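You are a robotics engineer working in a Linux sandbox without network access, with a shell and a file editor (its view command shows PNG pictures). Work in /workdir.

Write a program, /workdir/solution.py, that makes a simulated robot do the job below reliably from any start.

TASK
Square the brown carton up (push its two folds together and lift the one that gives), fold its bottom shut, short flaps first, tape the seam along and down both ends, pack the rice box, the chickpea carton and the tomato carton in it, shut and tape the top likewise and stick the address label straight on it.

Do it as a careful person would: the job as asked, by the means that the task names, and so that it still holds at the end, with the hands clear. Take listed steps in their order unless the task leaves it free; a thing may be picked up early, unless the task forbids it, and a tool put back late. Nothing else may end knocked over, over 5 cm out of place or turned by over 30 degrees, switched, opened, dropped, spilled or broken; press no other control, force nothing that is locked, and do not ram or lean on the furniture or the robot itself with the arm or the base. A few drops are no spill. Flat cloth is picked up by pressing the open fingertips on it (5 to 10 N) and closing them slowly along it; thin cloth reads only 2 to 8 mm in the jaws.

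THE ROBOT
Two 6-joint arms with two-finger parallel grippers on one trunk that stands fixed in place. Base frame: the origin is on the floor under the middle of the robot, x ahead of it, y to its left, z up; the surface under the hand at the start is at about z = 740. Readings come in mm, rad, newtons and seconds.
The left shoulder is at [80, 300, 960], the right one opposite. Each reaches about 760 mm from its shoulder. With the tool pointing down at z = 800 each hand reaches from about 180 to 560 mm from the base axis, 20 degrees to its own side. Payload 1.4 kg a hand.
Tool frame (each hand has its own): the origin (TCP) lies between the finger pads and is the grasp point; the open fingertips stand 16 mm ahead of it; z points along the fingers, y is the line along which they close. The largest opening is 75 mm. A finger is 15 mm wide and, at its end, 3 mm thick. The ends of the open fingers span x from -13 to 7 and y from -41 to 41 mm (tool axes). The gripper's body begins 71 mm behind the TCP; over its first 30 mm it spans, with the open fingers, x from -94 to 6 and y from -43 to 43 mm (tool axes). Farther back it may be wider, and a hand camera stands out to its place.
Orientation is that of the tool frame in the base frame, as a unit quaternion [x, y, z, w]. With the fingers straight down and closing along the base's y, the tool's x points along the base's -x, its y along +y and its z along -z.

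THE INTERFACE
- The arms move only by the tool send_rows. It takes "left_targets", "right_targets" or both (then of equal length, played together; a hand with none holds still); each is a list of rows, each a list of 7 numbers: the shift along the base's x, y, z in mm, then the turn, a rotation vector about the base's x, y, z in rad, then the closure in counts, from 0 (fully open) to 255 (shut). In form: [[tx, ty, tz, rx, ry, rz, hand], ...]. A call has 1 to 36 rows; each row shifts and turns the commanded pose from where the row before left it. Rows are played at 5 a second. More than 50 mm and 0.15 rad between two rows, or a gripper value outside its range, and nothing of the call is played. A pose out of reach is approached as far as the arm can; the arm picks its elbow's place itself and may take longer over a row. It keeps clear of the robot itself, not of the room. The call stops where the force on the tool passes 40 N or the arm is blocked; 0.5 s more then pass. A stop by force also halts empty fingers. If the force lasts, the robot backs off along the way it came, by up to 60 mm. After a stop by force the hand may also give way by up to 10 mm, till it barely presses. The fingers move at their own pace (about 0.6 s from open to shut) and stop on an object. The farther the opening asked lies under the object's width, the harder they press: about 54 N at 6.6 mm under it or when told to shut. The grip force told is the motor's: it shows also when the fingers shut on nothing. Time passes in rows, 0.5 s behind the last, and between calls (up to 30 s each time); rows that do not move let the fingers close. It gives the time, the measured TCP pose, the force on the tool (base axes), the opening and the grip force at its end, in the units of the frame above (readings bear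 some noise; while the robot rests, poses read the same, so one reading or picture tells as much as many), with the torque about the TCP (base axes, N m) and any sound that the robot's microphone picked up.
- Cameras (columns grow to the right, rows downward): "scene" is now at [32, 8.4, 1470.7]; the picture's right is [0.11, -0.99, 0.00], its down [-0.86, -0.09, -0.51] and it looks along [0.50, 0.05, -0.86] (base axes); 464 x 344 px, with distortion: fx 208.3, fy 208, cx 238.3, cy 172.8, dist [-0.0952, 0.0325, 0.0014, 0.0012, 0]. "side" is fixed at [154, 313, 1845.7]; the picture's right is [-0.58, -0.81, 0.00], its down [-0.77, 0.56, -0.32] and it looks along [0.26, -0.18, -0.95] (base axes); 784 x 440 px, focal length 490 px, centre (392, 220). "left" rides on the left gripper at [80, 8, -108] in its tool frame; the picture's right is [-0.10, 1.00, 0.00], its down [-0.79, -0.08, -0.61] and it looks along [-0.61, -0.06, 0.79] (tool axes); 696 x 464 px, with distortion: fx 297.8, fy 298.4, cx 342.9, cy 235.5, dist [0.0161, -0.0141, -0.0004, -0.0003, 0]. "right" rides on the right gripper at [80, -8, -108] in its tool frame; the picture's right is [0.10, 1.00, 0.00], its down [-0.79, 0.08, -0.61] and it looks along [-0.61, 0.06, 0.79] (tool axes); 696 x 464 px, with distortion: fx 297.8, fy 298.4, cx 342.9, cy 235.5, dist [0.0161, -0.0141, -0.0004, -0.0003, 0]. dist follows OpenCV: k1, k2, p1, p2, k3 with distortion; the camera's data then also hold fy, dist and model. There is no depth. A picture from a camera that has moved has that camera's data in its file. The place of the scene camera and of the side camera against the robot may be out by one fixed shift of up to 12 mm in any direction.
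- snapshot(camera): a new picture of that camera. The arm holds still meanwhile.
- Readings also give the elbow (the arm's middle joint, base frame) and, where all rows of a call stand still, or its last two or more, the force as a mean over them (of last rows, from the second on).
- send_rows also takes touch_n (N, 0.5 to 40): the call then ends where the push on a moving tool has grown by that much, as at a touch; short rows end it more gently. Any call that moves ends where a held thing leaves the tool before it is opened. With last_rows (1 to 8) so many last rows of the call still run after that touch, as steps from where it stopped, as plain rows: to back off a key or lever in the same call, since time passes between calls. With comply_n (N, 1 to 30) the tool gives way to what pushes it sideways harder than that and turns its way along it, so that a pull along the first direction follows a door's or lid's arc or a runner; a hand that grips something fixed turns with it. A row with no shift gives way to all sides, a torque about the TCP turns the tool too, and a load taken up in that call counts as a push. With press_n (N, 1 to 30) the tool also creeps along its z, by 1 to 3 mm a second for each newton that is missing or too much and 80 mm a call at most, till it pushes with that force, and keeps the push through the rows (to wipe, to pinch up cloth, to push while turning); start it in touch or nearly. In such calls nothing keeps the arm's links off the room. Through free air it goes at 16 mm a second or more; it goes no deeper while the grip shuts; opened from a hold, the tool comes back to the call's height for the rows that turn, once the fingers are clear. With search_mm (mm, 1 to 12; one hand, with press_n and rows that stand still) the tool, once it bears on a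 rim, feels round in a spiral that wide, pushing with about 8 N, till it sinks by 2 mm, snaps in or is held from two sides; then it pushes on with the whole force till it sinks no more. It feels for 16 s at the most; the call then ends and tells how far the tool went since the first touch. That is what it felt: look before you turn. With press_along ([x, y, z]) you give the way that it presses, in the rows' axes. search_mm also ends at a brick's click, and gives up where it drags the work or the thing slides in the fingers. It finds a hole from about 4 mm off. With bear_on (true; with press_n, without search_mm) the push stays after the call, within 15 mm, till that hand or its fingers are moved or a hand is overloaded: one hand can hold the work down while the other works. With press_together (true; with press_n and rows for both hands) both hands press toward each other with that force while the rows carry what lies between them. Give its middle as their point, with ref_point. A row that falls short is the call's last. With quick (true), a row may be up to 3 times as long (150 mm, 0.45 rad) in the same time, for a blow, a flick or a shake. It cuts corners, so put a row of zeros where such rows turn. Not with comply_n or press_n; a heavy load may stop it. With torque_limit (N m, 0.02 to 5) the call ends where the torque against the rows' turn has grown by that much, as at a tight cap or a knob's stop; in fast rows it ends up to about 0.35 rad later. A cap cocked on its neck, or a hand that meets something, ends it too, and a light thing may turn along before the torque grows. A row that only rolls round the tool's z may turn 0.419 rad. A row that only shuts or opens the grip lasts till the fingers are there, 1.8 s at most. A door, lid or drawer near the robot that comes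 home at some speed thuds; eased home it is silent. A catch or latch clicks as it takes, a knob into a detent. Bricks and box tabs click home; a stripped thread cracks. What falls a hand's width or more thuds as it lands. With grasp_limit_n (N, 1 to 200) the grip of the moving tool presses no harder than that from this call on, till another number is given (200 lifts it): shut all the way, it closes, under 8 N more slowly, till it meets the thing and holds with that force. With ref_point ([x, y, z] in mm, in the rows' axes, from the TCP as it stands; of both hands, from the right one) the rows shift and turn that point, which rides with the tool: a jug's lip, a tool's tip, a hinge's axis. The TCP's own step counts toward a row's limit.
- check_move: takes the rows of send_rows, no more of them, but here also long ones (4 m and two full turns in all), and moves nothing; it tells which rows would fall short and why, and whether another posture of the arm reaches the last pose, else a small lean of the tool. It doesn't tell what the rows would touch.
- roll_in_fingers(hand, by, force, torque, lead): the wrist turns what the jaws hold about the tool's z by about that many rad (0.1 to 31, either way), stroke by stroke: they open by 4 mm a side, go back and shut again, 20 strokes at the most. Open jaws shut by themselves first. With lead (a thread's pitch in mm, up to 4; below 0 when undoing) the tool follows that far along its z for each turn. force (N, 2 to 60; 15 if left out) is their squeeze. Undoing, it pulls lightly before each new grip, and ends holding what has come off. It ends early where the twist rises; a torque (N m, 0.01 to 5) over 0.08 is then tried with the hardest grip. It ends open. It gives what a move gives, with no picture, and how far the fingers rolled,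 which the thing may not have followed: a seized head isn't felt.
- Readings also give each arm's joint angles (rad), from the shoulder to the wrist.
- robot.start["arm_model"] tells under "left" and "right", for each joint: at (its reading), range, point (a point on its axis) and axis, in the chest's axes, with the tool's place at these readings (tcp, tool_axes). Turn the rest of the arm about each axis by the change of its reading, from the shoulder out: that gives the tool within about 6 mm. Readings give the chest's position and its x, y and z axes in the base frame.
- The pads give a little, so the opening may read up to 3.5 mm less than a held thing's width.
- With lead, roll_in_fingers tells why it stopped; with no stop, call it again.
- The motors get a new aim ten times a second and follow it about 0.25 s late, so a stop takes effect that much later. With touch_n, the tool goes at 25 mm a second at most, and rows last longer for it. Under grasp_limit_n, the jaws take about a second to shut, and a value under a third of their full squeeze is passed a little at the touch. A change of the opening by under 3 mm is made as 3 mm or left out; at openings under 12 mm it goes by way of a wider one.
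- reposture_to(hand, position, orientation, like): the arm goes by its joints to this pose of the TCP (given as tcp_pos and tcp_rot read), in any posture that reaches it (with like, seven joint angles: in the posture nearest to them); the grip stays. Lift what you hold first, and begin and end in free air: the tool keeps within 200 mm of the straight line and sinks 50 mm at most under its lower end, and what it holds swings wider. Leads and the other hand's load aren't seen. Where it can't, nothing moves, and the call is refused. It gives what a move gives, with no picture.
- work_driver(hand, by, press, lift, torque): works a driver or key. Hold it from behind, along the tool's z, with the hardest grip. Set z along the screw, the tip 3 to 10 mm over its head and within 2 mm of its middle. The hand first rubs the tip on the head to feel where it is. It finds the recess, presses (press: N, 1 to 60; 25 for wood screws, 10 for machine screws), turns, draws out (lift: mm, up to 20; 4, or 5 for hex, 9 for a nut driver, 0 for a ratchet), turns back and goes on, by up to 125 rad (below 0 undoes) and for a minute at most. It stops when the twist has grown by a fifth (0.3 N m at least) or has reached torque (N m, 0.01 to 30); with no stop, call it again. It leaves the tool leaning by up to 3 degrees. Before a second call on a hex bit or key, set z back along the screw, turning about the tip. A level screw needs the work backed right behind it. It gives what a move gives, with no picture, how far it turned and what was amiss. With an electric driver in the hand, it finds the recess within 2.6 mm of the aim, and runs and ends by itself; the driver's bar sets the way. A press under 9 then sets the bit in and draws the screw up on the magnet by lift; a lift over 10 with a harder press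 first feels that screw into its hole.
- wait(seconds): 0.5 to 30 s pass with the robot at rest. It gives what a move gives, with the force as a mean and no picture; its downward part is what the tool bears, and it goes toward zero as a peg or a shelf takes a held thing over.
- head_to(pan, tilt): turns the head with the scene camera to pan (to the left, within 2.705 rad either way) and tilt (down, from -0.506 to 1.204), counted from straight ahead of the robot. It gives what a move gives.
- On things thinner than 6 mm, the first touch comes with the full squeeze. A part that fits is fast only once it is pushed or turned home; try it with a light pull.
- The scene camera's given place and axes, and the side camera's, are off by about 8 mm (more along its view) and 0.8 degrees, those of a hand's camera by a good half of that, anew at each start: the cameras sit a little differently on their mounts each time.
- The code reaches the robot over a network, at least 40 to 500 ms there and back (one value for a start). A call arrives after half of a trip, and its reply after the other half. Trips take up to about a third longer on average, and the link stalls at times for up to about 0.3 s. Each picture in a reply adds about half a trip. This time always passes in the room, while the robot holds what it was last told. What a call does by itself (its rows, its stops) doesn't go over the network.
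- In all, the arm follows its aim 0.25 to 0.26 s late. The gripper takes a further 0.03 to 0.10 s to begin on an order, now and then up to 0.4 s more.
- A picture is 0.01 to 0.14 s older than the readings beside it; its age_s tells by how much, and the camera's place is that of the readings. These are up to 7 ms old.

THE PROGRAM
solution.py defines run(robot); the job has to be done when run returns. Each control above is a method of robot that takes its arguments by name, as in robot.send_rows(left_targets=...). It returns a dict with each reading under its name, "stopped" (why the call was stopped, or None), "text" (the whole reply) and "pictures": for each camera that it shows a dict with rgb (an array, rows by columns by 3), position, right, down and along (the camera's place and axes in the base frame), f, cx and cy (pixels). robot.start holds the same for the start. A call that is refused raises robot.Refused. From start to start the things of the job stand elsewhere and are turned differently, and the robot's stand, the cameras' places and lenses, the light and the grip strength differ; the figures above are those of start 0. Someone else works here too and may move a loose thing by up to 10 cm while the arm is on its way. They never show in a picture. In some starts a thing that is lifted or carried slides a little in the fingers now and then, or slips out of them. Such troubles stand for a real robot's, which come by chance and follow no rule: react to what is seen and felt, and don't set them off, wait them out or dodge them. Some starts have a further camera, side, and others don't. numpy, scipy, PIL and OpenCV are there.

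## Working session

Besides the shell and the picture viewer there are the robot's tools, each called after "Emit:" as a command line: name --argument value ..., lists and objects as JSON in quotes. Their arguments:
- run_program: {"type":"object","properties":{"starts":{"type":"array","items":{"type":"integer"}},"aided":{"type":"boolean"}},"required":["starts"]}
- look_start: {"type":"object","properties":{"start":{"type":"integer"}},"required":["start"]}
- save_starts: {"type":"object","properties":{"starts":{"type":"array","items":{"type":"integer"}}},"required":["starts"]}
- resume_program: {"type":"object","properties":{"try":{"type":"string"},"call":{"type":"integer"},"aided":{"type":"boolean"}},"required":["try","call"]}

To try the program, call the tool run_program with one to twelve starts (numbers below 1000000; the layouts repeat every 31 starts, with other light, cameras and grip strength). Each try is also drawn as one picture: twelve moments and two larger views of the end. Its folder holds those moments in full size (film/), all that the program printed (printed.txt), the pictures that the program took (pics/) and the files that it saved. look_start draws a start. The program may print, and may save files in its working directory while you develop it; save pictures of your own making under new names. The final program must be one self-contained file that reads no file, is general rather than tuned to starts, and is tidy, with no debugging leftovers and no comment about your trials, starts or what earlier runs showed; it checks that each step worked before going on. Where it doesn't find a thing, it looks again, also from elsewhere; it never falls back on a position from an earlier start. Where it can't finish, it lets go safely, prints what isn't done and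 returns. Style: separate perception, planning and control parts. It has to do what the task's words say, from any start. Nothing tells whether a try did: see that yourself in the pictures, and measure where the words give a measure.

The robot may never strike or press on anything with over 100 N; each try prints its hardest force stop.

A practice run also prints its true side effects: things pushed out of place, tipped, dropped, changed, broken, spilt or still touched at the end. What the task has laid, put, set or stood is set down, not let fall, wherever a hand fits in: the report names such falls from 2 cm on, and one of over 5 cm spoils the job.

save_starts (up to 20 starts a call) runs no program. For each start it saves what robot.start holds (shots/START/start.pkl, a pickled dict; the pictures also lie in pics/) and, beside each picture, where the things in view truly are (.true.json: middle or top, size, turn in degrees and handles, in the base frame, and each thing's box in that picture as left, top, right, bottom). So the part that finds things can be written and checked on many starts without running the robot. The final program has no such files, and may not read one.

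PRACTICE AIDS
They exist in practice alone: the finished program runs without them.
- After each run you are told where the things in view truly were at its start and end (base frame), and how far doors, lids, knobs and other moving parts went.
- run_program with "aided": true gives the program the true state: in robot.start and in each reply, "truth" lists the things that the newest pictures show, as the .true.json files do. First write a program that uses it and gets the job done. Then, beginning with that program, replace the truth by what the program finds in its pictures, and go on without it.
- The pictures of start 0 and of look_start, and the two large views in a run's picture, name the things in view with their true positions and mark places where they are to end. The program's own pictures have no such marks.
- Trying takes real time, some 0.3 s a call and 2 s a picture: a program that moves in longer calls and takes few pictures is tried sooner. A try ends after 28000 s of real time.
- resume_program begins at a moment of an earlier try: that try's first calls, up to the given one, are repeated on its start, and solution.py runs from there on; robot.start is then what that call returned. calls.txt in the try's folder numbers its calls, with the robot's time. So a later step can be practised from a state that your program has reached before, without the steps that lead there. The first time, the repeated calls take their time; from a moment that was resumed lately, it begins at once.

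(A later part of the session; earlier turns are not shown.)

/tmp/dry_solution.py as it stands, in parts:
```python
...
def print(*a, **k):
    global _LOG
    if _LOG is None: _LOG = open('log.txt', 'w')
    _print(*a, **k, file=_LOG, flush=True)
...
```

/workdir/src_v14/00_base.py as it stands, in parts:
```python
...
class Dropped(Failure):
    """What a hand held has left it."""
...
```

```bash
cd /workdir; cat > t_drops.py <<'E'
import glob,re
for f in sorted(glob.glob('runs/*/log.txt')):
    run=f.split('/')[1]
    if int(run[:3])<60: continue
    L=open(f).read().split('\n')
    for i,l in enumerate(L):
        if l.startswith("!!! Dropped('the right hand lost"):
            st=[x for x in L[:i] if x.startswith('==')][-1:]
            print(run,st)
            for x in L[i-3:i]: print('      ',x[:170])
E
python3 t_drops.py | head -150
```

```text
063_start144 ['=== MARK 123 step 6 tape the bottom t 269']
       147 t331.4 | l [456 -50 1018] e[0.2 0.9 0.5] r[0 0 0] F[-1 0 1] o74.8 
       148 t335.0 | l [443 -33 917] e[21.5 -17.4 26.7] r[-5 -7 -2] F[-2 3 19] o74.8 
       149 t336.8 | r [495 -363 1122] e[0. 0. 0.] r[0 0 0] F[-1 0 0] o0.0 heard: thud ; stopped in row 3 (right hand): the held thing left the tool; the commanded pose is now th
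068_start124 ['=== MARK 6 step 1 make room t 8']
        25 t 40.4 | r [423 -394 770] e[1.6 -0.2 0.3] r[0 0 0] F[1 0 0] o75.0 
        26 t 43.5 | r [423 -394 770] e[0.6 0.1 -0.2] r[0 0 0] F[-2 1 1] o54.3 
        27 t 44.7 | r [425 -395 840] e[0. 0. 0.] r[0 0 0] F[0 0 0] o45.0 stopped in row 3 (right hand): the held thing left the tool; the commanded pose is now the measured one
068_start148 ['=== MARK 6 step 1 make room t 7']
        25 t 40.0 | r [401 -457 768] e[0.2 0.2 0.4] r[0 0 1] F[0 -1 0] o74.9 
        26 t 43.0 | r [401 -457 768] e[-0.6 0.5 -0.8] r[0 0 0] F[0 0 0] o54.0 
        27 t 44.7 | r [402 -457 838] e[0. 0. 0.] r[0 0 0] F[1 -1 0] o43.9 stopped in row 3 (right hand): the held thing left the tool; the commanded pose is now the measured one
069_start124 ['=== MARK 330 step 11 pack the tomato carton t 634']
       338 t644.2 | r [542 -437 772] e[-0.1 -0.8 0.6] r[0 0 0] F[2 -2 2] o54.3 
       339 t645.8 | r [543 -437 844] e[-1.1 1.1 -2.7] r[0 0 0] F[-2 0 -2] o54.3 
       340 t648.6 | r [532 -405 890] e[0. 0. 0.] r[0 0 0] F[4 -1 1] o24.6 stopped in row 4 (right hand): the held thing left the tool; the commanded pose is now the measured one
069_start124 ['=== MARK 330 step 11 pack the tomato carton t 634']
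       354 t674.8 | r [539 -465 772] e[-0.5 -0.7 -1.4] r[0 0 0] F[-3 1 1] o54.3 
       355 t676.2 | r [540 -464 845] e[2. -1.3 -2.4] r[0 0 0] F[-5 0 -2] o54.0 
       356 t681.8 | r [463 -295 1018] e[0. 0. 0.] r[0 0 0] F[1 1 0] o36.0 heard: thud ; stopped in row 22 (right hand): the held thing left the tool; the commanded pose is now t
076_start200 ['=== MARK 6 step 1 make room t 8']
        26 t 52.8 | r [451 -454 761] e[0.7 -0.3 -0.7] r[0 0 0] F[1 0 2] o53.8 
        27 t 54.1 | r [452 -455 833] e[-1.  0.3 -5. ] r[0 0 0] F[1 0 -2] o53.8 
        28 t 56.7 | r [540 -461 833] e[0. 0. 0.] r[0 0 0] F[-1 0 0] o43.1 stopped in row 9 (right hand): the held thing left the tool; the commanded pose is now the measured one
079_start221 ['=== MARK 409 step 13 tape the top t 856']
       431 t899.0 | r [420 -660 843] e[-4. -0.7 -3.7] r[-1 1 0] F[1 -2 -4] o21.8 
           plan Taping 0.87
       432 t901.1 | r [488 -637 851] e[0. 0. 0.] r[0 0 0] F[0 -1 1] o0.0 stopped in row 7 (right hand): the held thing left the tool; the commanded pose is now the measured one
079_start221 ['=== MARK 409 step 13 tape the top t 856']
       453 t938.3 | r [469 -631 841] e[-6.8 -4.5 -3.7] r[-2 1 -1] F[-1 1 -4] o21.8 
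           plan Taping 0.87
       454 t944.9 | r [614 -448 976] e[0. 0. 0.] r[0 0 0] F[0 0 0] o0.0 stopped in row 28 (right hand): the held thing left the tool; the commanded pose is now the measured one
079_start225 ['=== MARK 6 step 1 make room t 8']
        25 t 47.6 | r [454 -398 767] e[-0.3 -0.  0.2] r[0 0 0] F[0 0 0] o75.0 
        26 t 49.5 | r [454 -398 767] e[-0.1 0.3 0.1] r[0 0 0] F[0 0 3] o53.8 
        27 t 50.9 | r [455 -399 838] e[0. 0. 0.] r[0 0 0] F[0 0 0] o0.0 stopped in row 3 (right hand): the held thing left the tool; the commanded pose is now the measured one
079_start238 ['=== MARK 377 step 11 pack the tomato carton t 749']
       385 t761.7 | r [355 -507 762] e[-0.2 -0.6 -0.9] r[0 0 0] F[0 0 1] o54.5 
       386 t762.9 | r [355 -509 833] e[-2.7 -1.7 -1.3] r[1 0 0] F[0 0 -3] o54.5 
       387 t765.5 | r [415 -351 932] e[0. 0. 0.] r[0 0 0] F[1 0 0] o15.0 heard: thud ; stopped in row 8 (right hand): the held thing left the tool; the commanded pose is now the
079_start238 ['=== MARK 377 step 11 pack the tomato carton t 749']
       400 t782.3 | r [415 -398 763] e[-0.3 -1.3 -0.6] r[0 0 0] F[-1 1 0] o54.5 
       401 t783.5 | r [416 -397 834] e[-1.8 0.9 -1.7] r[0 1 0] F[1 0 -3] o54.5 
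       402 t788.0 | r [467 -332 949] e[0. 0. 0.] r[0 0 0] F[1 0 0] o14.5 heard: thud ; stopped in row 16 (right hand): the held thing left the tool; the commanded pose is now th
081_start232 ['=== MARK 6 step 1 make room t 10']
        12 t 34.6 | r [514 -324 767] e[0.1 1.3 -1.1] r[0 0 0] F[0 -1 0] o53.7 
        13 t 36.3 | r [516 -324 839] e[-1.2 1.7 -3.3] r[0 0 0] F[2 0 -2] o53.7 
        14 t 37.8 | r [468 -386 837] e[0. 0. 0.] r[0 0 0] F[2 -2 0] o32.7 stopped in row 4 (right hand): the held thing left the tool; the commanded pose is now the measured one
088_start232 ['=== MARK 6 step 1 make room t 10']
        37 t 87.7 | r [514 -325 767] e[-1.2 -2. -1.2] r[0 0 0] F[-1 1 2] o53.7 
        38 t 89.4 | r [516 -325 839] e[-1.2 -1.9 -3.4] r[0 0 0] F[3 0 -2] o53.7 
        39 t 92.2 | r [362 -463 832] e[0. 0. 0.] r[0 0 0] F[1 0 0] o18.9 stopped in row 7 (right hand): the held thing left the tool; the commanded pose is now the measured one
088_start234 ['=== MARK 171 step 6 tape the bottom t 402']
       232 t530.1 | l [505 -133 984] e[0.1 -0.2 -1. ] r[0 0 0] F[-1 1 0] o0.0 
       233 t537.2 | l [135 565 990] e[-0.1 0.1 0.7] r[0 0 0] F[-1 2 1] o0.0 
       234 t539.8 | r [455 143 1123] e[0. 0. 0.] r[0 0 0] F[-1 -1 1] o0.0 heard: snap, thud, thud ; stopped in row 9 (right hand): the held thing left the tool; the commanded po
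088_start249 ['=== MARK 592 step 15 gun back t 1307']
       612 t1351.9 | r [388 -672 762] e[0.7 0.4 1.7] r[0 0 0] F[2 -1 4] o22.0 
       613 t1353.5 | r [393 -671 836] e[-5.1 -0.8 -3.7] r[0 1 0] F[0 0 -4] o21.8 
       614 t1356.7 | r [497 -340 825] e[0. 0. 0.] r[0 0 0] F[3 0 0] o0.0 stopped in row 12 (right hand): the held thing left the tool; the commanded pose is now the measured one
093_start319 ['=== MARK 339 step 11 pack the tomato carton t 803']
       364 t851.6 | r [537 -509 770] e[-2.1 1.  0.1] r[0 0 0] F[-2 1 -1] o53.7 
       365 t853.3 | r [537 -510 843] e[-2.  2.2 -2.1] r[0 0 0] F[-3 2 -2] o53.7 
       366 t856.4 | r [494 -262 951] e[0. 0. 0.] r[0 0 0] F[2 -1 1] o13.8 stopped in row 8 (right hand): the held thing left the tool; the commanded pose is now the measured one
093_start332 ['=== MARK 183 step 6 tape the bottom t 440']
       208 t495.8 | l [448 -60 993] e[16.9 -24.4 28.1] r[-8 -4 -2] F[-1 0 -1] o74.9 
       209 t502.5 | l [135 565 990] e[0.8 -0.8 0.7] r[0 0 0] F[0 -1 -1] o74.9 
       210 t504.3 | r [492 -381 1192] e[-2.2 -0.8 2. ] r[0 0 0] F[-2 0 0] o0.0 
101_start366 ['=== MARK 167 step 6 tape the bottom t 382']
       181 t400.5 | r [413 -638 841] e[-5.5 -3.9 -8. ] r[-1 2 0] F[0 0 -5] o21.7 
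           plan Taping 0.86
       182 t407.6 | r [573 -412 996] e[0. 0. 0.] r[0 0 0] F[0 -1 -1] o0.0 stopped in row 31 (right hand): the held thing left the tool; the commanded pose is now the measured on
101_start371 ['=== MARK 389 step 13 tape the top t 957']
       413 t1014.6 | r [496 -588 838] e[-1.7 6.7 -5.9] r[2 0 0] F[0 1 -4] o21.9 
           plan Taping 0.85
       414 t1018.4 | r [578 -603 901] e[0. 0. 0.] r[0 0 0] F[1 0 0] o0.0 stopped in row 10 (right hand): the held thing left the tool; the commanded pose is now the measured one
101_start372 ['=== MARK 171 step 6 tape the bottom t 442']
       183 t463.2 | r [401 -687 767] e[0.1 -2.1 -2. ] r[0 0 0] F[1 -1 0] o59.7 
       184 t465.5 | r [401 -687 767] e[-0.6 -2.4 -1.8] r[0 0 0] F[0 0 -1] o21.9 
       185 t467.3 | r [405 -687 841] e[0. 0. 0.] r[0 0 0] F[-1 2 0] o0.0 stopped in row 4 (right hand): the held thing left the tool; the commanded pose is now the measured one
101_start373 ['=== MARK 6 step 1 make room t 9']
        28 t 60.9 | r [440 -248 756] e[2.5 0.6 -0.8] r[0 0 0] F[0 1 -1] o60.2 
        29 t 62.7 | r [440 -248 756] e[1.5 -0. -0.3] r[0 0 0] F[0 0 0] o21.9 
        30 t 64.0 | r [457 -245 833] e[0. 0. 0.] r[0 0 0] F[2 0 0] o0.0 stopped in row 4 (right hand): the held thing left the tool; the commanded pose is now the measured one
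101_start373 ['=== MARK 187 step 6 tape the bottom t 418']
          cut:  snap
       302 t678.2 | r [671 -600 1128] e[-1.5  1.2 -18.1] r[3 2 0] F[-4 1 -6] o21.9 
       303 t680.0 | r [653 -591 983] e[0. 0. 0.] r[0 0 0] F[0 0 1] o0.0 heard: thud ; stopped in row 6 (right hand): the held thing left the tool; the commanded pose is now the 
101_start377 ['=== MARK 354 step 11 pack the tomato carton t 812']
       363 t824.5 | r [340 -518 767] e[0. 0.4 0.6] r[0 0 0] F[1 -1 0] o53.6 
       364 t825.9 | r [341 -519 839] e[0.  1.3 -1.6] r[0 0 0] F[0 -1 -3] o53.6 
       365 t828.3 | r [409 -428 882] e[0. 0. 0.] r[0 0 0] F[1 -1 0] o26.7 stopped in row 8 (right hand): the held thing left the tool; the commanded pose is now the measured one
101_start377 ['=== MARK 354 step 11 pack the tomato carton t 812']
       378 t845.6 | r [398 -457 767] e[-0.5 -0.7 0.2] r[0 0 0] F[0 0 1] o75.0 
       379 t848.1 | r [398 -457 767] e[-0.6 -0.3 -0.2] r[0 0 0] F[-1 0 2] o53.6 
       380 t849.7 | r [399 -458 836] e[0. 0. 0.] r[0 0 0] F[0 0 -1] o39.7 stopped in row 3 (right hand): the held thing left the tool; the commanded pose is now the measured one
```

```bash
cd /workdir; python3 - <<'E'
import cv2,numpy as np
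def c(run,n,x0,y0,w=150,h=110,z=4):
    im=cv2.imread(f'runs/104_start{run}/pics/{n}_scene.png'); return cv2.resize(im[y0:y0+h,x0:x0+w],None,fx=z,fy=z,interpolation=cv2.INTER_CUBIC)
a=np.hstack([c(430,'265',310,60),c(423,'596',290,60)])
b=np.hstack([c(419,'194',290,60),c(420,'260',120,80)])
cv2.imwrite('v/a.png',np.vstack([a,b]))
E
```

```text
(no output)
```

View /workdir/v/a.png

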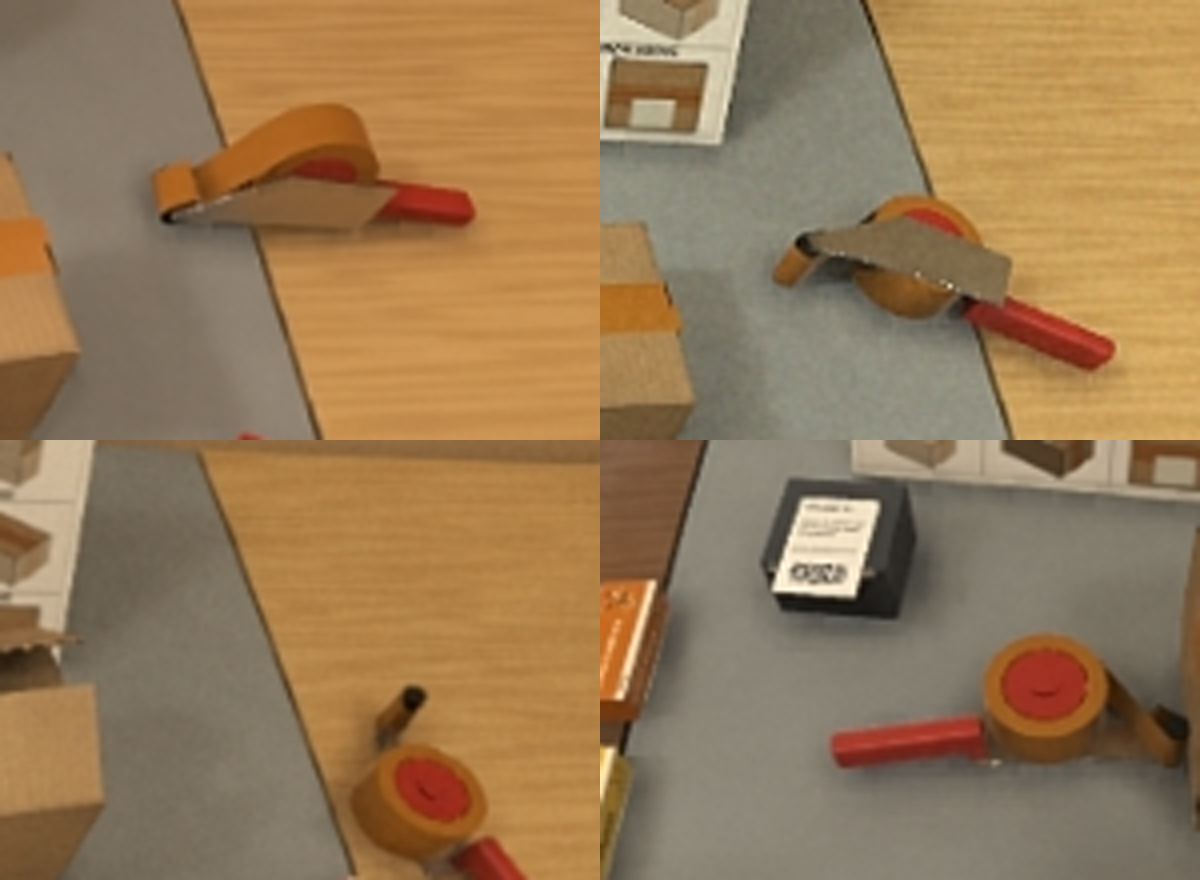

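```bash
cd /workdir; grep -n "^class \|^def " src/15_plans.py; awk '/^class Dragging/{exit} {print}' src/15_plans.py
```

```text
5:def fitness(hand, poses, opening, boxes, held=NOTHING):
13:class Plan:
30:def fittest(plans, enough=0.7):
40:def between(start, goal, k):
45:def leaning(hand, point, lean):
50:def along_seam(hand, carton, tilt, lean):
56:def pressed(pose, force):
63:def grasp_from_above(point, lean, yaw=0):
71:def grasps_of(room, name):
77:def grasp_fitness(room, name, pose, grasp):
83:def best_fitness(room, name, pose, grasps):
87:class Taking(Plan):
92:class Moving(Plan):
101:def working_grasps(room, name):
111:def behind_resting_arm(box):
116:class Parking(Plan):
146:class Fetching(Plan):
172:class Toppling(Plan):
195:class Dragging(Plan):
212:class Squaring(Plan):
275:class Clamping(Plan):
313:class Standing(Clamping):
344:class Carrying(Clamping):
371:def carrying(room, goal):
377:class Workplace(Plan):
397:class Turning(Plan):
414:def short_flap_path(hand, carton, angles, across=0.0, first=(60, 10, 0)):
424:class Creasing(Plan):
446:class Spreading(Plan):
458:class Bending(Plan):
481:class Folding(Plan):
522:class HeldFolding(Folding):
537:def long_flap_fit(room, away):
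543:class Closing(Plan):
555:class Packing(Plan):
592:class Filling(Plan):
603:def turned(pose, yaw):
609:class Taping(Plan):
690:class Labelling(Plan):


# ---------------------------------------------------------------- planning: grasps, places and paths

def fitness(hand, poses, opening, boxes, held=NOTHING):
    """1 for poses well within reach and clear of the boxes, 0 or less for those that are not."""
    margin = reach(hand, poses) / 0.2
    if margin <= 0:
        return margin
    return min(1.0, margin, clearance(spheres_at(hand, poses, opening, held), boxes) / 25)


class Plan:
    """fit: the lowest score among the choices made; the plan can be played if that is above zero.
    A plan for the carton has paths for both hands, which begin in free air with the fingers at its opening."""
    fit, opening = 1.0, 0.0

    def choose(self, candidates, score):
        top, choice = max(((score(c), c) for c in candidates), key=lambda pair: pair[0])
        self.fit = min(self.fit, top)
        return choice

    def checked(self):
        print('    plan', type(self).__name__, round(self.fit, 2))  # DEV
        if self.fit <= 0:
            raise Failure("no way found for " + type(self).__name__.lower())
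        return self


def fittest(plans, enough=0.7):
    """The first plan that fits well, or else the best."""
    tried = []
    for plan in plans:
        if plan.fit >= enough:
            return plan
        tried.append(plan)
    return max(tried, key=lambda plan: plan.fit)


def between(start, goal, k):
    """The carton on its way from one place to another."""
    return start.but(xy=start.centre + (goal.centre - start.centre) * k, psi=start.psi + (goal.psi - start.psi) * k)


def leaning(hand, point, lean):
    """A tool orientation that points down, leaning away from the arm's shoulder."""
    return turn(EZ, heading(point - ARM[hand].base)) @ turn(EY, -lean) @ frame(-EZ, EY)


def along_seam(hand, carton, tilt, lean):
    """A tool that comes from its own end of the carton, tilted from upright, with the camera outward."""
    outward = carton.left * SIDE[hand]
    return turn(carton.left, -lean) @ frame_zx(-EZ - outward * np.tan(np.radians(tilt)), outward)


def pressed(pose, force):
    """A waypoint at which the fingertips push down."""
    return pose[0], pose[1], [(-EZ * force, TIP)]


# ---- things in one hand

def grasp_from_above(point, lean, yaw=0):
    """A tool pose in a lying thing's frame that closes across the thing's y; with no yaw the camera is towards -x."""
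    return np.array(point, float), turn(EZ, yaw) @ turn(EY, -lean) @ frame(-EZ, EY)


TAPING_GRASP = grasp_from_above((-45, -17, -5), 0, 180)


def grasps_of(room, name):
    if name == GUN:
        return [grasp_from_above((-80, -17, -3), lean) for lean in (10, 20, 30, 0)] + [TAPING_GRASP]
    return [grasp_from_above((0, 0, room.sizes[name][2] / 2 - 12), lean, yaw) for lean in (5, 15, 25, 35) for yaw in (0, 180)]


def grasp_fitness(room, name, pose, grasp):
    tool = compose(pose, grasp)
    others = room.boxes(name, "table") if room.carton_in_way else room.boxes(name, "table", "carton")
    return fitness(HAND_FOR[name], [tool, raised(tool, 60), drawn_back(tool, 60)], 75, others)


def best_fitness(room, name, pose, grasps):
    return max(grasp_fitness(room, name, pose, grasp) for grasp in grasps)


class Taking(Plan):
    def __init__(self, room, name, grasp):
        self.grasp, self.fit = grasp, grasp_fitness(room, name, room.poses[name], grasp)


class Moving(Plan):
    """A grasp that serves both where a thing is and where it is to go."""

    def __init__(self, room, name, place):
        self.place = place
        self.grasp = self.choose(grasps_of(room, name), lambda g: min(
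            grasp_fitness(room, name, pose, g) for pose in (room.poses[name], place)))


def working_grasps(room, name):
    """The grasps by which a thing can do its part."""
    if name == GUN:
        return [TAPING_GRASP]
    upright = room.imagined(Carton((450, 0), 90, tip=270, shut=1, short=Carton.SPREAD))
    options = list(Packing.options(upright, name))
    enough = min(0.65, max(option[0] for option in options) - 0.1)
    return [option[1] for option in options if option[0] > enough]


def behind_resting_arm(box):
    x, y, _ = box.corners().T
    return np.any(x < np.abs(y) / 2 - 60)


class Parking(Plan):
    """The move to the nearest place that is clear of some spheres and where a working grasp is easy, or for now any."""

    def __init__(self, room, name, working, keep_clear, for_now=False):
        taking = best_fitness(room, name, room.poses[name], grasps_of(room, name))
        wishes = [(0.7, working, 25), (0.3, working, 25)]
        wishes += [(0.3, grasps_of(room, name), 25), (0.15, grasps_of(room, name), 14)] * for_now
        self.fit = 0.0
        for least, wanted, gap in wishes if taking > 0.05 else ():
            for place in self.places(room, name, least, wanted, keep_clear, gap):
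                move = Moving(room, name, place)
                if move.fit > min(least, taking) / 2:
                    self.place, self.grasp, self.fit = place, move.grasp, move.fit
                    return

    @staticmethod
    def places(room, name, least, wanted, keep_clear, gap):
        now, hand, others = room.poses[name], HAND_FOR[name], room.boxes(name, "table")
        places = [(vec(x, SIDE[hand] * y, now[0][2]), turn(EZ, yaw))
                  for x in range(280, 660, 20) for y in range(240, 740, 20) for yaw in range(-180, 180, 15)]
        for place in sorted(places, key=lambda p: np.linalg.norm(p[0] - now[0]) + 30 * np.linalg.norm(p[1] - now[1])):
            parts = [part.moved(place) for part in room.parts(name)]
            if parts[len(parts) // 2].corners()[:, 0].min() < room.edge + 10 or any(map(behind_resting_arm, parts)):
                continue
            grasps = [g for g in wanted if reach(hand, [compose(place, g)]) > 0.2 * least]
            if grasps and clearance(keep_clear, parts) >= gap and clearance(room.spheres(name, place), others) >= gap + 10 \
                    and best_fitness(room, name, place, grasps) > least:
                yield place


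class Fetching(Plan):
    """Fingertips pressed on top of a thing slide it to where it can be grasped, by a wanted grasp if that can be."""
    PUSH, PULL = 12.0, 7.0

    def __init__(self, room, name, wanted):
        hand, (p, R), part = HAND_FOR[name], room.poses[name], room.parts(name)[name == GUN]
        top, others = p + R @ (part.centre + EZ * part.half[2]), room.boxes(name, "table")
        lying = room.spheres(name, (p, R))

        def worth(shift):
            gap = clearance(lying + np.append(shift, 0) * vec(0.4, 0.7, 1)[:, None, None], others)
            if gap < min(10, clearance(lying, others)) or top[0] + shift[0] < min(top[0] - 1, room.edge + 90):
                return -1.0
            return min(0.7, gap / 60 + 0.3, max(best_fitness(room, name, (p + shift, R), wanted), best_fitness(
                room, name, (p + shift, R), grasps_of(room, name)) / 2)) - np.linalg.norm(shift) / 2000

        def path(choice):
            tool = leaning(hand, top, choice[0]) @ turn(EZ, choice[1])
            return [tool_at(tool, top + shift * k) for k in (0, 0.2, 0.6, 1.1)]

        shift = self.choose([turn(EZ, a) @ EX * d for a in range(90, 271, 15) for d in range(60, 320, 30)], worth)
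        self.pull = unit(shift) * self.PULL - EZ * self.PUSH
        self.path = path(self.choose(itertools.product(range(0, 60, 5), (-90, 0, 90)), lambda c: min(0.6, fitness(
            hand, path(c) + [raised(path(c)[0], 50)], 0, others)) - c[0] / 300 + abs(c[1]) / 9000))


class Toppling(Plan):
    """A fingertip that rises through the top of a standing thing lays it down, the gun on its plate."""

    def __init__(self, room, name):
        hand, others = HAND_FOR[name], room.boxes(name, "table")
        part = room.parts(name)[name == GUN].moved(room.poses[name])
        top = raised(part.pose, part.centre[2] - TABLE)[0]

        def space(way):
            lands = (part.centre + way * (top[2] - TABLE - 20)) * vec(1, 1, 0) + EZ * (TABLE + 25)
            return min(max(clearance(np.append(lands, 30)[None], others), 6), lands[0] - room.edge - 30) / 60

        def path(choice):
            tool = leaning(hand, top, choice[0]) @ turn(EZ, choice[1])
            return [tool_at(tool, top + way * d - EZ * under) for d, under in ((-65, 42), (-40, 42), (-5, 8), (60, 2))]

        way = self.choose([part.axes[:, 2] * k for k in ((-1,) if name == GUN else (-1, 1))], space)
        self.path = path(self.choose(itertools.product(range(0, 60, 5), (-90, 0, 90)), lambda c: min(0.6, fitness(
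            hand, path(c) + [raised(pose, 70) for pose in path(c)], 0, others)) - c[0] / 300 - abs(c[1]) / 9000))


# ---- opening the carton
```

```bash
cd /workdir; cat src/05_camera.py; cat src/40_run.py
```

```text
# ---------------------------------------------------------------- perception: pictures and outlines

class View:
    """One picture, freed of its distortion, with its camera's place. error: how the camera truly sits on its mount."""

    def __init__(self, pic, zoom, error=np.zeros(6)):
        lens = np.array([[pic["f"], 0, pic["cx"]], [0, pic.get("fy", pic["f"]), pic["cy"]], [0, 0, 1.0]])
        self.size = tuple(int(n * zoom * 1.1) for n in pic["rgb"].shape[1::-1])
        self.focal, self.middle = pic["f"] * zoom, np.array(self.size) / 2
        ideal = np.array([[self.focal, 0, self.middle[0]], [0, self.focal, self.middle[1]], [0, 0, 1.0]])
        maps = cv2.initUndistortRectifyMap(lens, np.array(pic.get("dist", np.zeros(5)), float), None, ideal, self.size, cv2.CV_32FC1)
        self.rgb = cv2.remap(pic["rgb"].astype(np.float32), *maps, cv2.INTER_LINEAR, borderMode=cv2.BORDER_REPLICATE)
        self.inside = cv2.remap(np.ones(pic["rgb"].shape[:2], np.float32), *maps, cv2.INTER_LINEAR) > 0.99
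        self.told = np.array(pic["position"], float), Rot.from_matrix(
            np.column_stack([pic["right"], pic["down"], pic["along"]])).as_matrix()
        self.origin, self.axes = compose(self.told, pose_of(error))

    def project(self, points):
        """Pixels of base-frame points (any leading shape)."""
        c = (np.asarray(points, float) - self.origin) @ self.axes
        return c[..., :2] / np.maximum(c[..., 2:], 10.0) * self.focal + self.middle

    def pixels(self):
        return np.dstack(np.meshgrid(*map(np.arange, self.size)))

    def on_level(self, pixels, height):
        """Where the pixels' rays come to that height."""
        d = (np.asarray(pixels, float) - self.middle) / self.focal @ self.axes.T[:2] + self.axes[:, 2]
        return self.origin + d * (height - self.origin[2]) / d[..., 2:]

    def sample(self, image, points):
        return lookup(image, self.project(points))

    def shows(self, points):
        """Whether all these points lie well within the picture."""
        within = cv2.erode(self.inside.astype(np.float32), np.ones((7, 7)), borderValue=0)
        return self.sample(within, points[None]).min() > 0.5

    def mask(self, solids):
        """1 where these solids show; each is given by the points of its convex hull."""
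        mask = np.zeros(self.size[::-1], np.uint8)
        for solid in solids:
            cv2.fillConvexPoly(mask, cv2.convexHull(np.round(self.project(solid) * 8).astype(np.int32)), 1, shift=3)
        return mask

    def covered(self, spheres, margin):
        """Where these spheres may show."""
        mask, depths = np.zeros(self.size[::-1], np.uint8), (spheres[:, :3] - self.origin) @ self.axes[:, 2]
        for pixel, radius, depth in zip(self.project(spheres[:, :3]), spheres[:, 3] + margin, depths):
            if depth > 30:
                slant = np.hypot(1, np.linalg.norm(pixel - self.middle) / self.focal)
                cv2.circle(mask, tuple(int(x) for x in pixel), int(radius / depth * self.focal * min(slant, 1.5)), 1, -1)
        return mask > 0


def lookup(image, pixels):
    pixels = np.asarray(pixels, np.float32)
    return cv2.remap(image, pixels[..., 0], pixels[..., 1], cv2.INTER_LINEAR)


def grid(origin, row_step, column_step, rows, columns):
    r, c = np.mgrid[:rows, :columns]
    return np.asarray(origin, float) + r[..., None] * row_step + c[..., None] * column_step


def outline(view, solids):
    """Points along the outline of some solids, as weights of their corners, and the outward normals in the picture."""
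    pixels, ends = view.project(np.vstack(solids)), np.cumsum([0] + [len(solid) for solid in solids])
    weights, normals = [], []
    for first, last in zip(ends, ends[1:]):
        hull = first + cv2.convexHull(pixels[first:last].astype(np.float32), returnPoints=False)[:, 0]
        for i, j in zip(hull, np.roll(hull, -1)):
            d = pixels[j] - pixels[i]
            count = int(np.clip(np.linalg.norm(d) / 3, 1, 60))
            share = (np.arange(count) + 0.5) / count
            weights.append(np.zeros((count, len(pixels))))
            weights[-1][:, i], weights[-1][:, j] = 1 - share, share
            normals += [vec(d[1], -d[0]) / (np.linalg.norm(d) + 1e-9)] * count
    weights, normals = np.vstack(weights), np.array(normals)
    beside = view.project(weights @ np.vstack(solids)) + 1.8 * normals
    free = lookup(view.mask(solids).astype(np.float32), beside[None])[0] < 0.5
    return weights[free], normals[free]


def snap(view, evidence, shape, guess, leeway, reach):
    """Fits the outline of shape(parameters), a list of solids, to where the evidence drops, within reach pixels.
    leeway: how far each parameter may be off. Gives the parameters and the share of the visible outline that was found."""
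    guess, leeway, known = np.array(guess, float), np.array(leeway, float), (evidence != 0).astype(np.float32)
    x, found = guess.copy(), 0.0
    for span in (reach, (reach + 3) / 2, 3, 3):
        weights, normals = outline(view, shape(x))
        points = lambda p: view.project(weights @ np.vstack(shape(p)))
        at, offsets = points(x), np.arange(-span - 3, span + 3.1, 0.5)
        lines = at[:, None] + normals[:, None] * offsets[:, None]
        sums, seen = np.cumsum(lookup(evidence, lines), 1), np.cumsum(lookup(known, lines), 1)
        seen, offsets = seen[:, 10:-2] - seen[:, 2:-10] > 7.5, offsets[6:-6] + 0.25
        steps = (2 * sums[:, 6:-6] - sums[:, :-12] - sums[:, 12:]) / 12 * seen
        peak = np.argmax(steps * (1 - 0.3 * (offsets / span) ** 2), 1)
        height = steps[np.arange(len(at)), peak]
        near = np.maximum(steps - 0.7 * height[:, None], 0) * (np.abs(offsets - offsets[peak, None]) < 2.1)
        wanted, strength = near @ offsets / (near.sum(1) + 1e-9), np.clip(height * 4 - 0.6, 0, 1)
        slopes = np.column_stack([np.sum((points(x + step) - at) * normals, 1) * 100 for step in np.diag(leeway / 100)])
        trust = strength
        for scale in np.geomspace(span, max(span / 4, 1.2), 6):
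            move = np.linalg.solve(slopes.T * trust @ slopes + 2 * np.eye(len(x)), slopes.T * trust @ wanted - 2 * (x - guess) / leeway)
            trust = strength / (1 + ((wanted - slopes @ move) / scale) ** 2) ** 2
        visible = max(np.sum(seen[:, len(offsets) // 2]), len(at) / 3)
        x, found = x + move * leeway, np.sum(strength * (np.abs(wanted - slopes @ move) < 1.5)) / visible
    return x, found


def slide(view, layers, reach):
    """layers: pairs of evidence and solids, each hiding those before it. Finds the shift of up to reach pixels at which
    they cover most evidence; gives the sum of that, its mean over the pixels that bear any, and the shift on the table."""
    masks = [view.mask(solids) for _, solids in layers]
    u, v, width, height = cv2.boundingRect(np.bitwise_or.reduce(masks))
    if not width:
        return -np.inf, -1.0, np.zeros(2)
    hidden, total, known = np.zeros((height, width), np.float32), 0, 0
    for (evidence, _), mask in zip(layers[::-1], masks[::-1]):
        shown = mask[v:v + height, u:u + width] * (1 - hidden)
        hidden += shown
        around = np.pad(evidence, reach)[v:v + height + 2 * reach, u:u + width + 2 * reach]
        total = total + cv2.matchTemplate(around, shown, cv2.TM_CCORR)
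        known = known + cv2.matchTemplate((around != 0).astype(np.float32), shown, cv2.TM_CCORR)
    _, score, _, at = cv2.minMaxLoc(total)
    middle = np.vstack(layers[-1][1]).mean(0)
    shift = view.on_level(view.project(middle) + at - reach, middle[2]) - middle
    return score, score / max(known[at[::-1]], hidden.sum() / 2), shift[:2]


def search(view, look, guesses, reach):
    """Slides look(parameters), a list of layers, from each guess; the first two parameters are a place on the table.
    Gives the best sum of evidence, its mean and the parameters."""
    found = []
    for guess in guesses:
        x = np.array(guess, float)
        for span in (reach, 6):
            score, mean, shift = slide(view, look(x), span)
            x[:2] += shift
        found.append((score, mean, x))
    return max(found, key=lambda result: result[0])


def disc(centre, radius, axes=np.eye(3), length=0.0):
    """The corners of a round plate or cylinder about the third axis."""
    rim = [(radius * np.cos(a), radius * np.sin(a), z) for a in np.arange(16) * np.pi / 8 for z in {-length / 2, length / 2}]
    return centre + np.array(rim) @ axes.T


class Colours:
    """Evidence for each colour in a view: from -1 (another colour) to 1, and 0 where nothing can be told."""

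    def __init__(self, view, hidden, grey, sheen=0):
        """grey: how the grey table shows to this camera. sheen: within how many pixels of a colour glare counts for it."""
        r, g, b = np.moveaxis(view.rgb / grey, -1, 0)
        total = r + b + 0.08
        red, yellow = (r - g) / total, (g - b) / total
        warm = red + yellow
        tests = {"card": [(warm - 0.14) / 0.14],
                 "grey": [(0.14 - warm) / 0.1],
                 "red": [(red - 0.26) / 0.12, (red - 2 * yellow) / 0.15],
                 "orange": [(warm - 0.4 + 0.5 * np.maximum(r - 1.25, 0)) / 0.08, (2 * yellow - red) / 0.1, (1.5 * red - yellow) / 0.08],
                 "yellow": [(yellow - 0.13) / 0.08, (yellow - 1.6 * red - 0.02) / 0.06],
                 "white": [(b - 1.15) / 0.35],
                 "glare": [np.maximum(r - 1.3, view.rgb[..., 0] / 150 - 1.58) / 0.06, (warm - 0.06) / 0.08],
                 "dark": [(0.72 - r) / 0.25]}
        self.known = view.inside & ~hidden
        self.tests, self.sheen = tests, sheen

    def __getitem__(self, colour):
        return (np.clip(np.min(self.tests[colour], 0) + 1e-6, -1, 1) * self.known).astype(np.float32)

    def filled(self, colour, gaps, rim=0):
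        """The same with print of up to so many pixels filled in, and the white within rim pixels of the colour counted in."""
        image = np.where(self.known, self[colour], -1)
        for pale, within in (("glare", self.sheen), ("white", rim)):
            image = np.maximum(image, np.minimum(cv2.dilate(image, np.ones((2 * within + 1,) * 2)), self[pale]))
        return (cv2.morphologyEx(image, cv2.MORPH_CLOSE, np.ones((gaps | 1,) * 2)) * self.known).astype(np.float32)


def run(robot):
    job = Job(robot)
    steps = job.steps()
    for k, (_, step) in enumerate(steps):
        try:
            job.persist(step)
        except Exception as failure:
            print("Not done: %s (%s)." % ("; ".join(name for name, _ in steps[k:]), failure))
            break
    for what, step in (("clear the hands", job.let_go), ("put the tape gun back", job.return_gun)):
        try:
            job.persist(step)
        except Exception as failure:
            print("Not done: %s (%s)." % (what, failure))
```

```bash
cd /workdir; sed -n 275,413p src/15_plans.py; sed -n 603,690p src/15_plans.py
```

```text
class Clamping(Plan):
    """A way of holding the carton between both hands by its end walls, and the poses of the line between them."""
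    OUTSIDE = 26.0
    SLACK = 9.0  # the hands come no closer than by this while they hold it

    def follow(self, start, goal, spot, marks):
        """Takes a spot (y, z) of the carton through marks: the share of the travel, the height and the hands' turn."""
        first, last = (c.centre + c.axes @ vec(0, *spot) - EZ * TABLE for c in (start, goal))

        def pose(share, height, angle):
            return (vec(*(first + (last - first) * share)[:2], TABLE + height),
                    turn(EZ, start.psi + (goal.psi - start.psi) * min(share, 1)) @ turn(EX, angle))

        marks = np.array([(0, first[2], 0), *marks, (1, last[2], marks[-1][2])])
        travel = start.distance(start.but(xy=start.centre + last - first, psi=goal.psi))
        counts = [int(np.ceil(step.max() / 14)) or 6 for step in np.abs(np.diff(marks, axis=0)) * vec(travel, 1, 2.5)]
        askew = 30 * abs(np.sin(np.radians(start.skew))) * (start.tip == 90)
        self.overhang, self.ends = {"left": askew, "right": askew + start.overhang(150)}, (pose(*marks[0]), pose(*marks[-1]))
        self.way = [pose(*mark) for a, b, n in zip(marks, marks[1:], counts) for mark in np.linspace(a, b, n + 1)[1:]][:-1]

    @property
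    def paths(self):
        return {hand: [self.at(hand, self.ends[0], gap) for gap in (self.gap(hand) + 12, 8)] for hand in HANDS}

    def at(self, hand, pose, outside=0.0):
        return compose(pose, tool_at(self.tool(hand, pose), EX * SIDE[hand] * (Carton.END + outside)))

    def gap(self, hand):
        return self.OUTSIDE + self.overhang[hand]

    def sweep(self, hand):
        return [self.at(hand, pose) for pose in self.way[::3]] + \
               [self.at(hand, self.ends[0], self.gap(hand)), self.at(hand, self.ends[1], self.OUTSIDE)]

    def spheres(self):
        return np.vstack([spheres_at(hand, self.sweep(hand), self.opening).reshape(-1, 4) for hand in HANDS])


class Standing(Clamping):
    """Open fingers, flat on the end walls, keep the limp carton square while they carry it or stand it bottom up."""
    opening, force, SLACK = 60.0, 10.0, 17.0
    DIP = 11.0  # pointing further down than this, they slide on the card

    def __init__(self, room, goal, slant=0.0):
        """slant: how much less the hands are turned against the goal than the carton is."""
        start, boxes, self.holds = room.carton, room.boxes("carton"), {}
        start = start.but(psi=start.psi + np.clip(goal.psi - start.psi, -slant, slant), skew=abs(start.skew) + 1.5 * slant)
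        cartons = [start.but(tip=tip) for tip in np.linspace(start.tip, goal.tip, 7 if goal.tip > start.tip else 2)]
        holds = list(itertools.product(range(85, 125, 5), (14, 20, 26)) if goal.tip > start.tip else
                     itertools.product(range(40, 140, 10), (14, 24, 34, 44)))

        def hold(hand, pitch, splay):
            self.holds[hand] = turn(EX, pitch + start.tip) @ EZ, splay
            return min(0.9, fitness(hand, self.sweep(hand), self.opening, boxes)) - (splay - 14) / 100 - abs(pitch - 90) / 400

        def score(spot):
            self.follow(start, goal, spot, [(k, (c.centre + c.axes @ vec(0, *spot))[2] - TABLE + 20, c.tip - start.tip)
                                            for k, c in zip(np.linspace(0, 1, len(cartons)), cartons)])
            return min([hold(h, *max(holds, key=lambda choice: hold(h, *choice))) for h in HANDS]) - spot[0] / 100 - spot[1] / 300

        score(self.choose(((0, 0), (14, 0), (0, 20), (14, 20), (14, 40))[:2 if start.tip else 5], score))

    def tool(self, hand, pose):
        back, splay = self.holds[hand]
        sine = np.sin(np.radians(splay))
        sine /= max(1, -(pose[1] @ back)[2] * sine / np.sin(np.radians(self.DIP)))
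        return frame_zx(-SIDE[hand] * EX * np.sqrt(1 - sine ** 2) + back * sine, -back)


class Carrying(Clamping):
    """Closed fingertips carry the carton, or let it swing a quarter turn, by a spot from which it hangs as it is to rest.
    The limp carton on its side they only draw along the table."""
    SPOTS = {0: (15, -40), 90: (16, 0), 180: (-13, -30), 270: (-10, 0), 360: (-13, 30)}
    TUMBLES = {(90, 180): ((0, -60), [(0.1, 175, 8), (0.3, 215, 20), (0.45, 238, 55), (0.8, 205, 55), (1.2, 176, 55)]),
               (180, 270): ((-36, 30), [(1, 100, 35), (1, 126, 60), (1, 126, 60)]),
               (360, 270): ((-36, -30), [(1, 100, -35), (1, 126, -60), (1, 126, -60)])}

    def __init__(self, room, goal):
        start, boxes, self.tools = room.carton, room.boxes("carton"), {}
        self.force = 4.0 if start.limp else 7.5 if all(name in room.poses for name in ITEMS) else 10.0
        spot = self.SPOTS[start.tip]
        height = (start.centre + start.axes @ vec(0, *spot))[2] - TABLE + (5 if start.limp else 14)
        self.follow(start, goal, *self.TUMBLES.get((start.tip, goal.tip), (spot, [(0, height, 0), (1, height, 0)])))
        for hand in HANDS:
            def score(choice):
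                lean, swing = choice
                self.tools[hand] = turn(EZ, swing) @ turn(EX, -lean) @ frame(-EZ - EX * SIDE[hand] * np.tan(np.radians(50)), EX)
                return fitness(hand, self.sweep(hand), 0, boxes) - abs(lean - 30) / 1000 - abs(swing) / 200

            swings = (0, -20, 20) if abs(start.psi - goal.psi) > 20 else (0,)
            score(self.choose(itertools.product(range(-20, 110, 10), swings), score))

    def tool(self, hand, pose):
        return self.tools[hand]


def carrying(room, goal):
    """The limp carton needs open fingers, unless it lies on its side where they cannot reach it."""
    plans = (Standing(room, goal, slant) for slant in (0, 9, 18)) if goal.limp else ()
    return fittest(itertools.chain(plans, [Carrying(room, goal)] if goal.tip == 0 or not goal.limp else ()), 0.1)


class Workplace(Plan):
    """A place where the flat carton can be squared and stood up, and the spheres that have to be free for that."""
    PLACES = [((x, y), psi) for y, psi in ((0, 90), (25, 95), (55, 100), (-20, 90)) for x in (472, 455, 440, 420, 400, 380)]
    ZONE = Box((480, -70, TABLE + 22), (300, 540, 44)).spheres()  # stays free for the squared carton
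    BEHIND = ZONE + vec(220, 0, 0, 0)  # where that would hide a thing

    def __init__(self, room, xy, psi):
        side = self.side = Carton(xy, psi, skew=18)
        self.flat = side.but(xy=side.centre - side.left * Squaring.OUTSIDE, flat=True)
        self.standing = Carton((min(xy[0], max(435, room.edge + 92)), xy[1]), psi, tip=90)
        room = room.imagined(room.carton, GUN, *ITEMS)
        plans = Squaring(room.imagined(self.flat)), Standing(room.imagined(side), self.standing)
        lane = np.vstack([between(room.carton, self.flat, k).box.spheres() for k in (0, 0.5, 1)])
        feeder = [part.moved(room.poses[FEEDER]) for part in FEEDER_PARTS]
        self.fit = min(plans[0].fit, 1.3 * plans[1].fit, 2 * Creasing(room.imagined(self.standing), (-22, 90, 170)).fit,
                       clearance(lane, feeder) / 15 + 0.5, (xy[0] - room.edge - 70) / 20)
        sweeps = [spheres_at(hand, plans[0].sweep(hand), 0).reshape(-1, 4) for hand in HANDS] + [plans[1].spheres()]
        self.keep_clear = np.vstack([self.ZONE, lane, np.vstack(sweeps) + vec(0, 0, 0, 10)])


class Turning(Plan):
    """Where the carton stands bottom up, lies on its side and stands upright when it is turned over in two quarters."""
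    PLACES = [(x, y) for y in (0, -30, -60, -90) for x in (455, 475, 435, 495, 515, 535)]

    def __init__(self, room, xy):
        x, y = xy
        self.side = room.carton.but(xy=xy, psi=90, tip=180)
        self.first = self.side.but(xy=(max(x - 45, room.edge + 80), y), tip=90)
        self.upright = self.side.but(xy=(x - 15, y), tip=270)
        self.fit = (x - room.edge - 140) / 20
        for start, goal in ((self.first, self.side), (self.side, self.upright), (room.carton, self.first)):
            if self.fit > 0:
                self.fit = min(self.fit, Carrying(room.imagined(start), goal).fit)


# ---- flaps

def turned(pose, yaw):
    return compose((np.zeros(3), turn(EZ, yaw)), pose)


# ---- tape and label

class Taping(Plan):
    """The gun's roller goes up the right wall, along the seam and down the left wall; the left hand steadies the carton."""
    WALL, TAIL, FIRST_NOSE = Carton.END + ROLLER_RADIUS, 50.0, -18.0
    RIGHT_WALL, TOP, LEFT_WALL = (7.0, 0), (0, 9.0), (-7.0, 0)  # the roller's push to the left and down
    PLACES = [((462, -112), 95.5), ((480, -100), 98), ((490, -90), 100)]
    ROLLER_IN_TOOL = compose(inverse(TAPING_GRASP), (ROLLER, np.eye(3)))[0]
    USUAL_OFFSET = (0.0, 0.0, 10.0)  # where the readings put the roller less where it is: along, across, up

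    def __init__(self, room):
        self.room, self.carton = room, room.carton
        self.offset = vec(*self.USUAL_OFFSET)
        self.gun = room.spheres(GUN, inverse(TAPING_GRASP))
        self.ahead = self.choose((0, 30, 60, 90), lambda c: min(1, reach("right", [self.beside(-35, c)]) / 0.15) - c / 1000)
        self.level, self.hold = self.beyond_gun()
        self.stops = [(-40, 0), (-40, 58), (15, 58), (62, (58 + self.level) / 2), (Carton.END - 14, self.level)]  # along, nose
        first = [self.at(-self.WALL - 20, height, self.FIRST_NOSE) for height in (-self.TAIL, 25)]
        top = [self.at(along, ROLLER_RADIUS, nose) for along, nose in self.stops]
        self.fit = min(self.fit, fitness("right", first + top, 24, room.boxes("carton", GUN), self.gun),
                       reach("left", [self.on_seam(80, 56), self.on_seam(0, 40)]) / 0.2)

    def at(self, along, height, nose, press=(0, 0)):
        """A waypoint by the roller's place, the nose's angle from straight down, and the push to the left and down."""
        c = self.carton
        u = -EZ * np.cos(np.radians(nose)) - c.left * np.sin(np.radians(nose))
        R = np.column_stack([u, np.cross(-c.ahead, u), -c.ahead])
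        gun = tool_at(R, c.point(*(vec(along, 0, c.rim + height) + self.offset)), ROLLER)
        return compose(gun, TAPING_GRASP) + ([(c.left * press[0] - EZ * press[1], self.ROLLER_IN_TOOL)],)

    def beside(self, height, ahead=None):
        """The waypoint with the roller at a height over the table, to the right of the carton."""
        p, R, _ = self.at(-self.WALL - 75, TABLE + ROLLER_RADIUS + height - self.carton.rim, self.FIRST_NOSE)
        return p + self.carton.ahead * (self.ahead if ahead is None else ahead), R

    def roller(self, tool):
        """Where the roller is at a pose of the tool: along, across, up."""
        return self.carton.offsets(tool[0] + tool[1] @ self.ROLLER_IN_TOOL) - self.offset

    def off(self, tool):
        """Waypoints that draw the gun away from the carton, wherever it was, and turn its nose down."""
        along, _, height = self.roller(tool)
        aside = 40 * np.sign(along) if height < 0 else -30
        lifted = tool[0] + self.carton.left * aside + EZ * 110, tool[1]
        return [lifted] + [self.at(along + aside, max(height + 110, 70), 20)] * int(along > -60)

    def on_seam(self, height, tilt):
        """The open left fingers, one on each long flap."""
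        c = self.carton
        return tool_at(along_seam("left", c, tilt, 0), c.point(50, 0, c.rim + height))

    def bracing(self, pose):
        """The waypoint at which the left fingertips hold the carton against the roller on the left wall."""
        return pose + ([(self.carton.left * 4 - EZ * 18, TIP)],)

    def beyond_gun(self):
        """The nose's angle at the last corner, and the left fingertips on the far flap with the arm passing over the gun."""
        c, guns = self.carton, {}
        for level in (100, 94, 88, 82, 76):
            last = [self.at(Carton.END - 10, 25, level), self.at(self.WALL + 10, 14, level - 3),
                    self.at(self.WALL + 10, -self.TAIL - 5, level - 13)]
            aimed = ARM["right"].pushing(*self.at(self.WALL, -self.TAIL, level - 13, self.LEFT_WALL))
            guns[level] = (spheres_at("right", last, 24, self.gun), spheres_at("right", [aimed], 24)[0],
                           fitness("right", last, 24, self.room.boxes("carton", GUN), self.gun))

        def pose(along, swing, lean, roll):
            point = c.point(along, 55, c.rim)
            return tool_at(turn(EZ, swing) @ leaning("left", point, lean) @ turn(EZ, roll), point)

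        def score(choice):
            (gun, right, fit), hold = guns[choice[0]], pose(*choice[1:])
            fit = min(fit, reach("left", [hold, raised(hold, 35)]) / 0.25)
            if fit <= 0:
                return fit
            s, left = spheres_at("left", [hold, ARM["left"].pushing(*self.bracing(hold))], 0)
            return min(fit, clearance(s[2 * len(FINGER):], [c.body()]) / 20, (gap_between(s, gun).min() - 10) / 45,
                       (gap_between(left, right) - 25) / 45, gap_between(whole_arm("left", left), whole_arm("right", right)) / 40)

        choice = self.choose(itertools.product(guns, (-40, -10, 20), (-20, 0), (25, 32, 39, 46), (45, 90)), score)
        self.choice = choice  # DEV
        return choice[0], pose(*choice[1:])


class Labelling(Plan):
```

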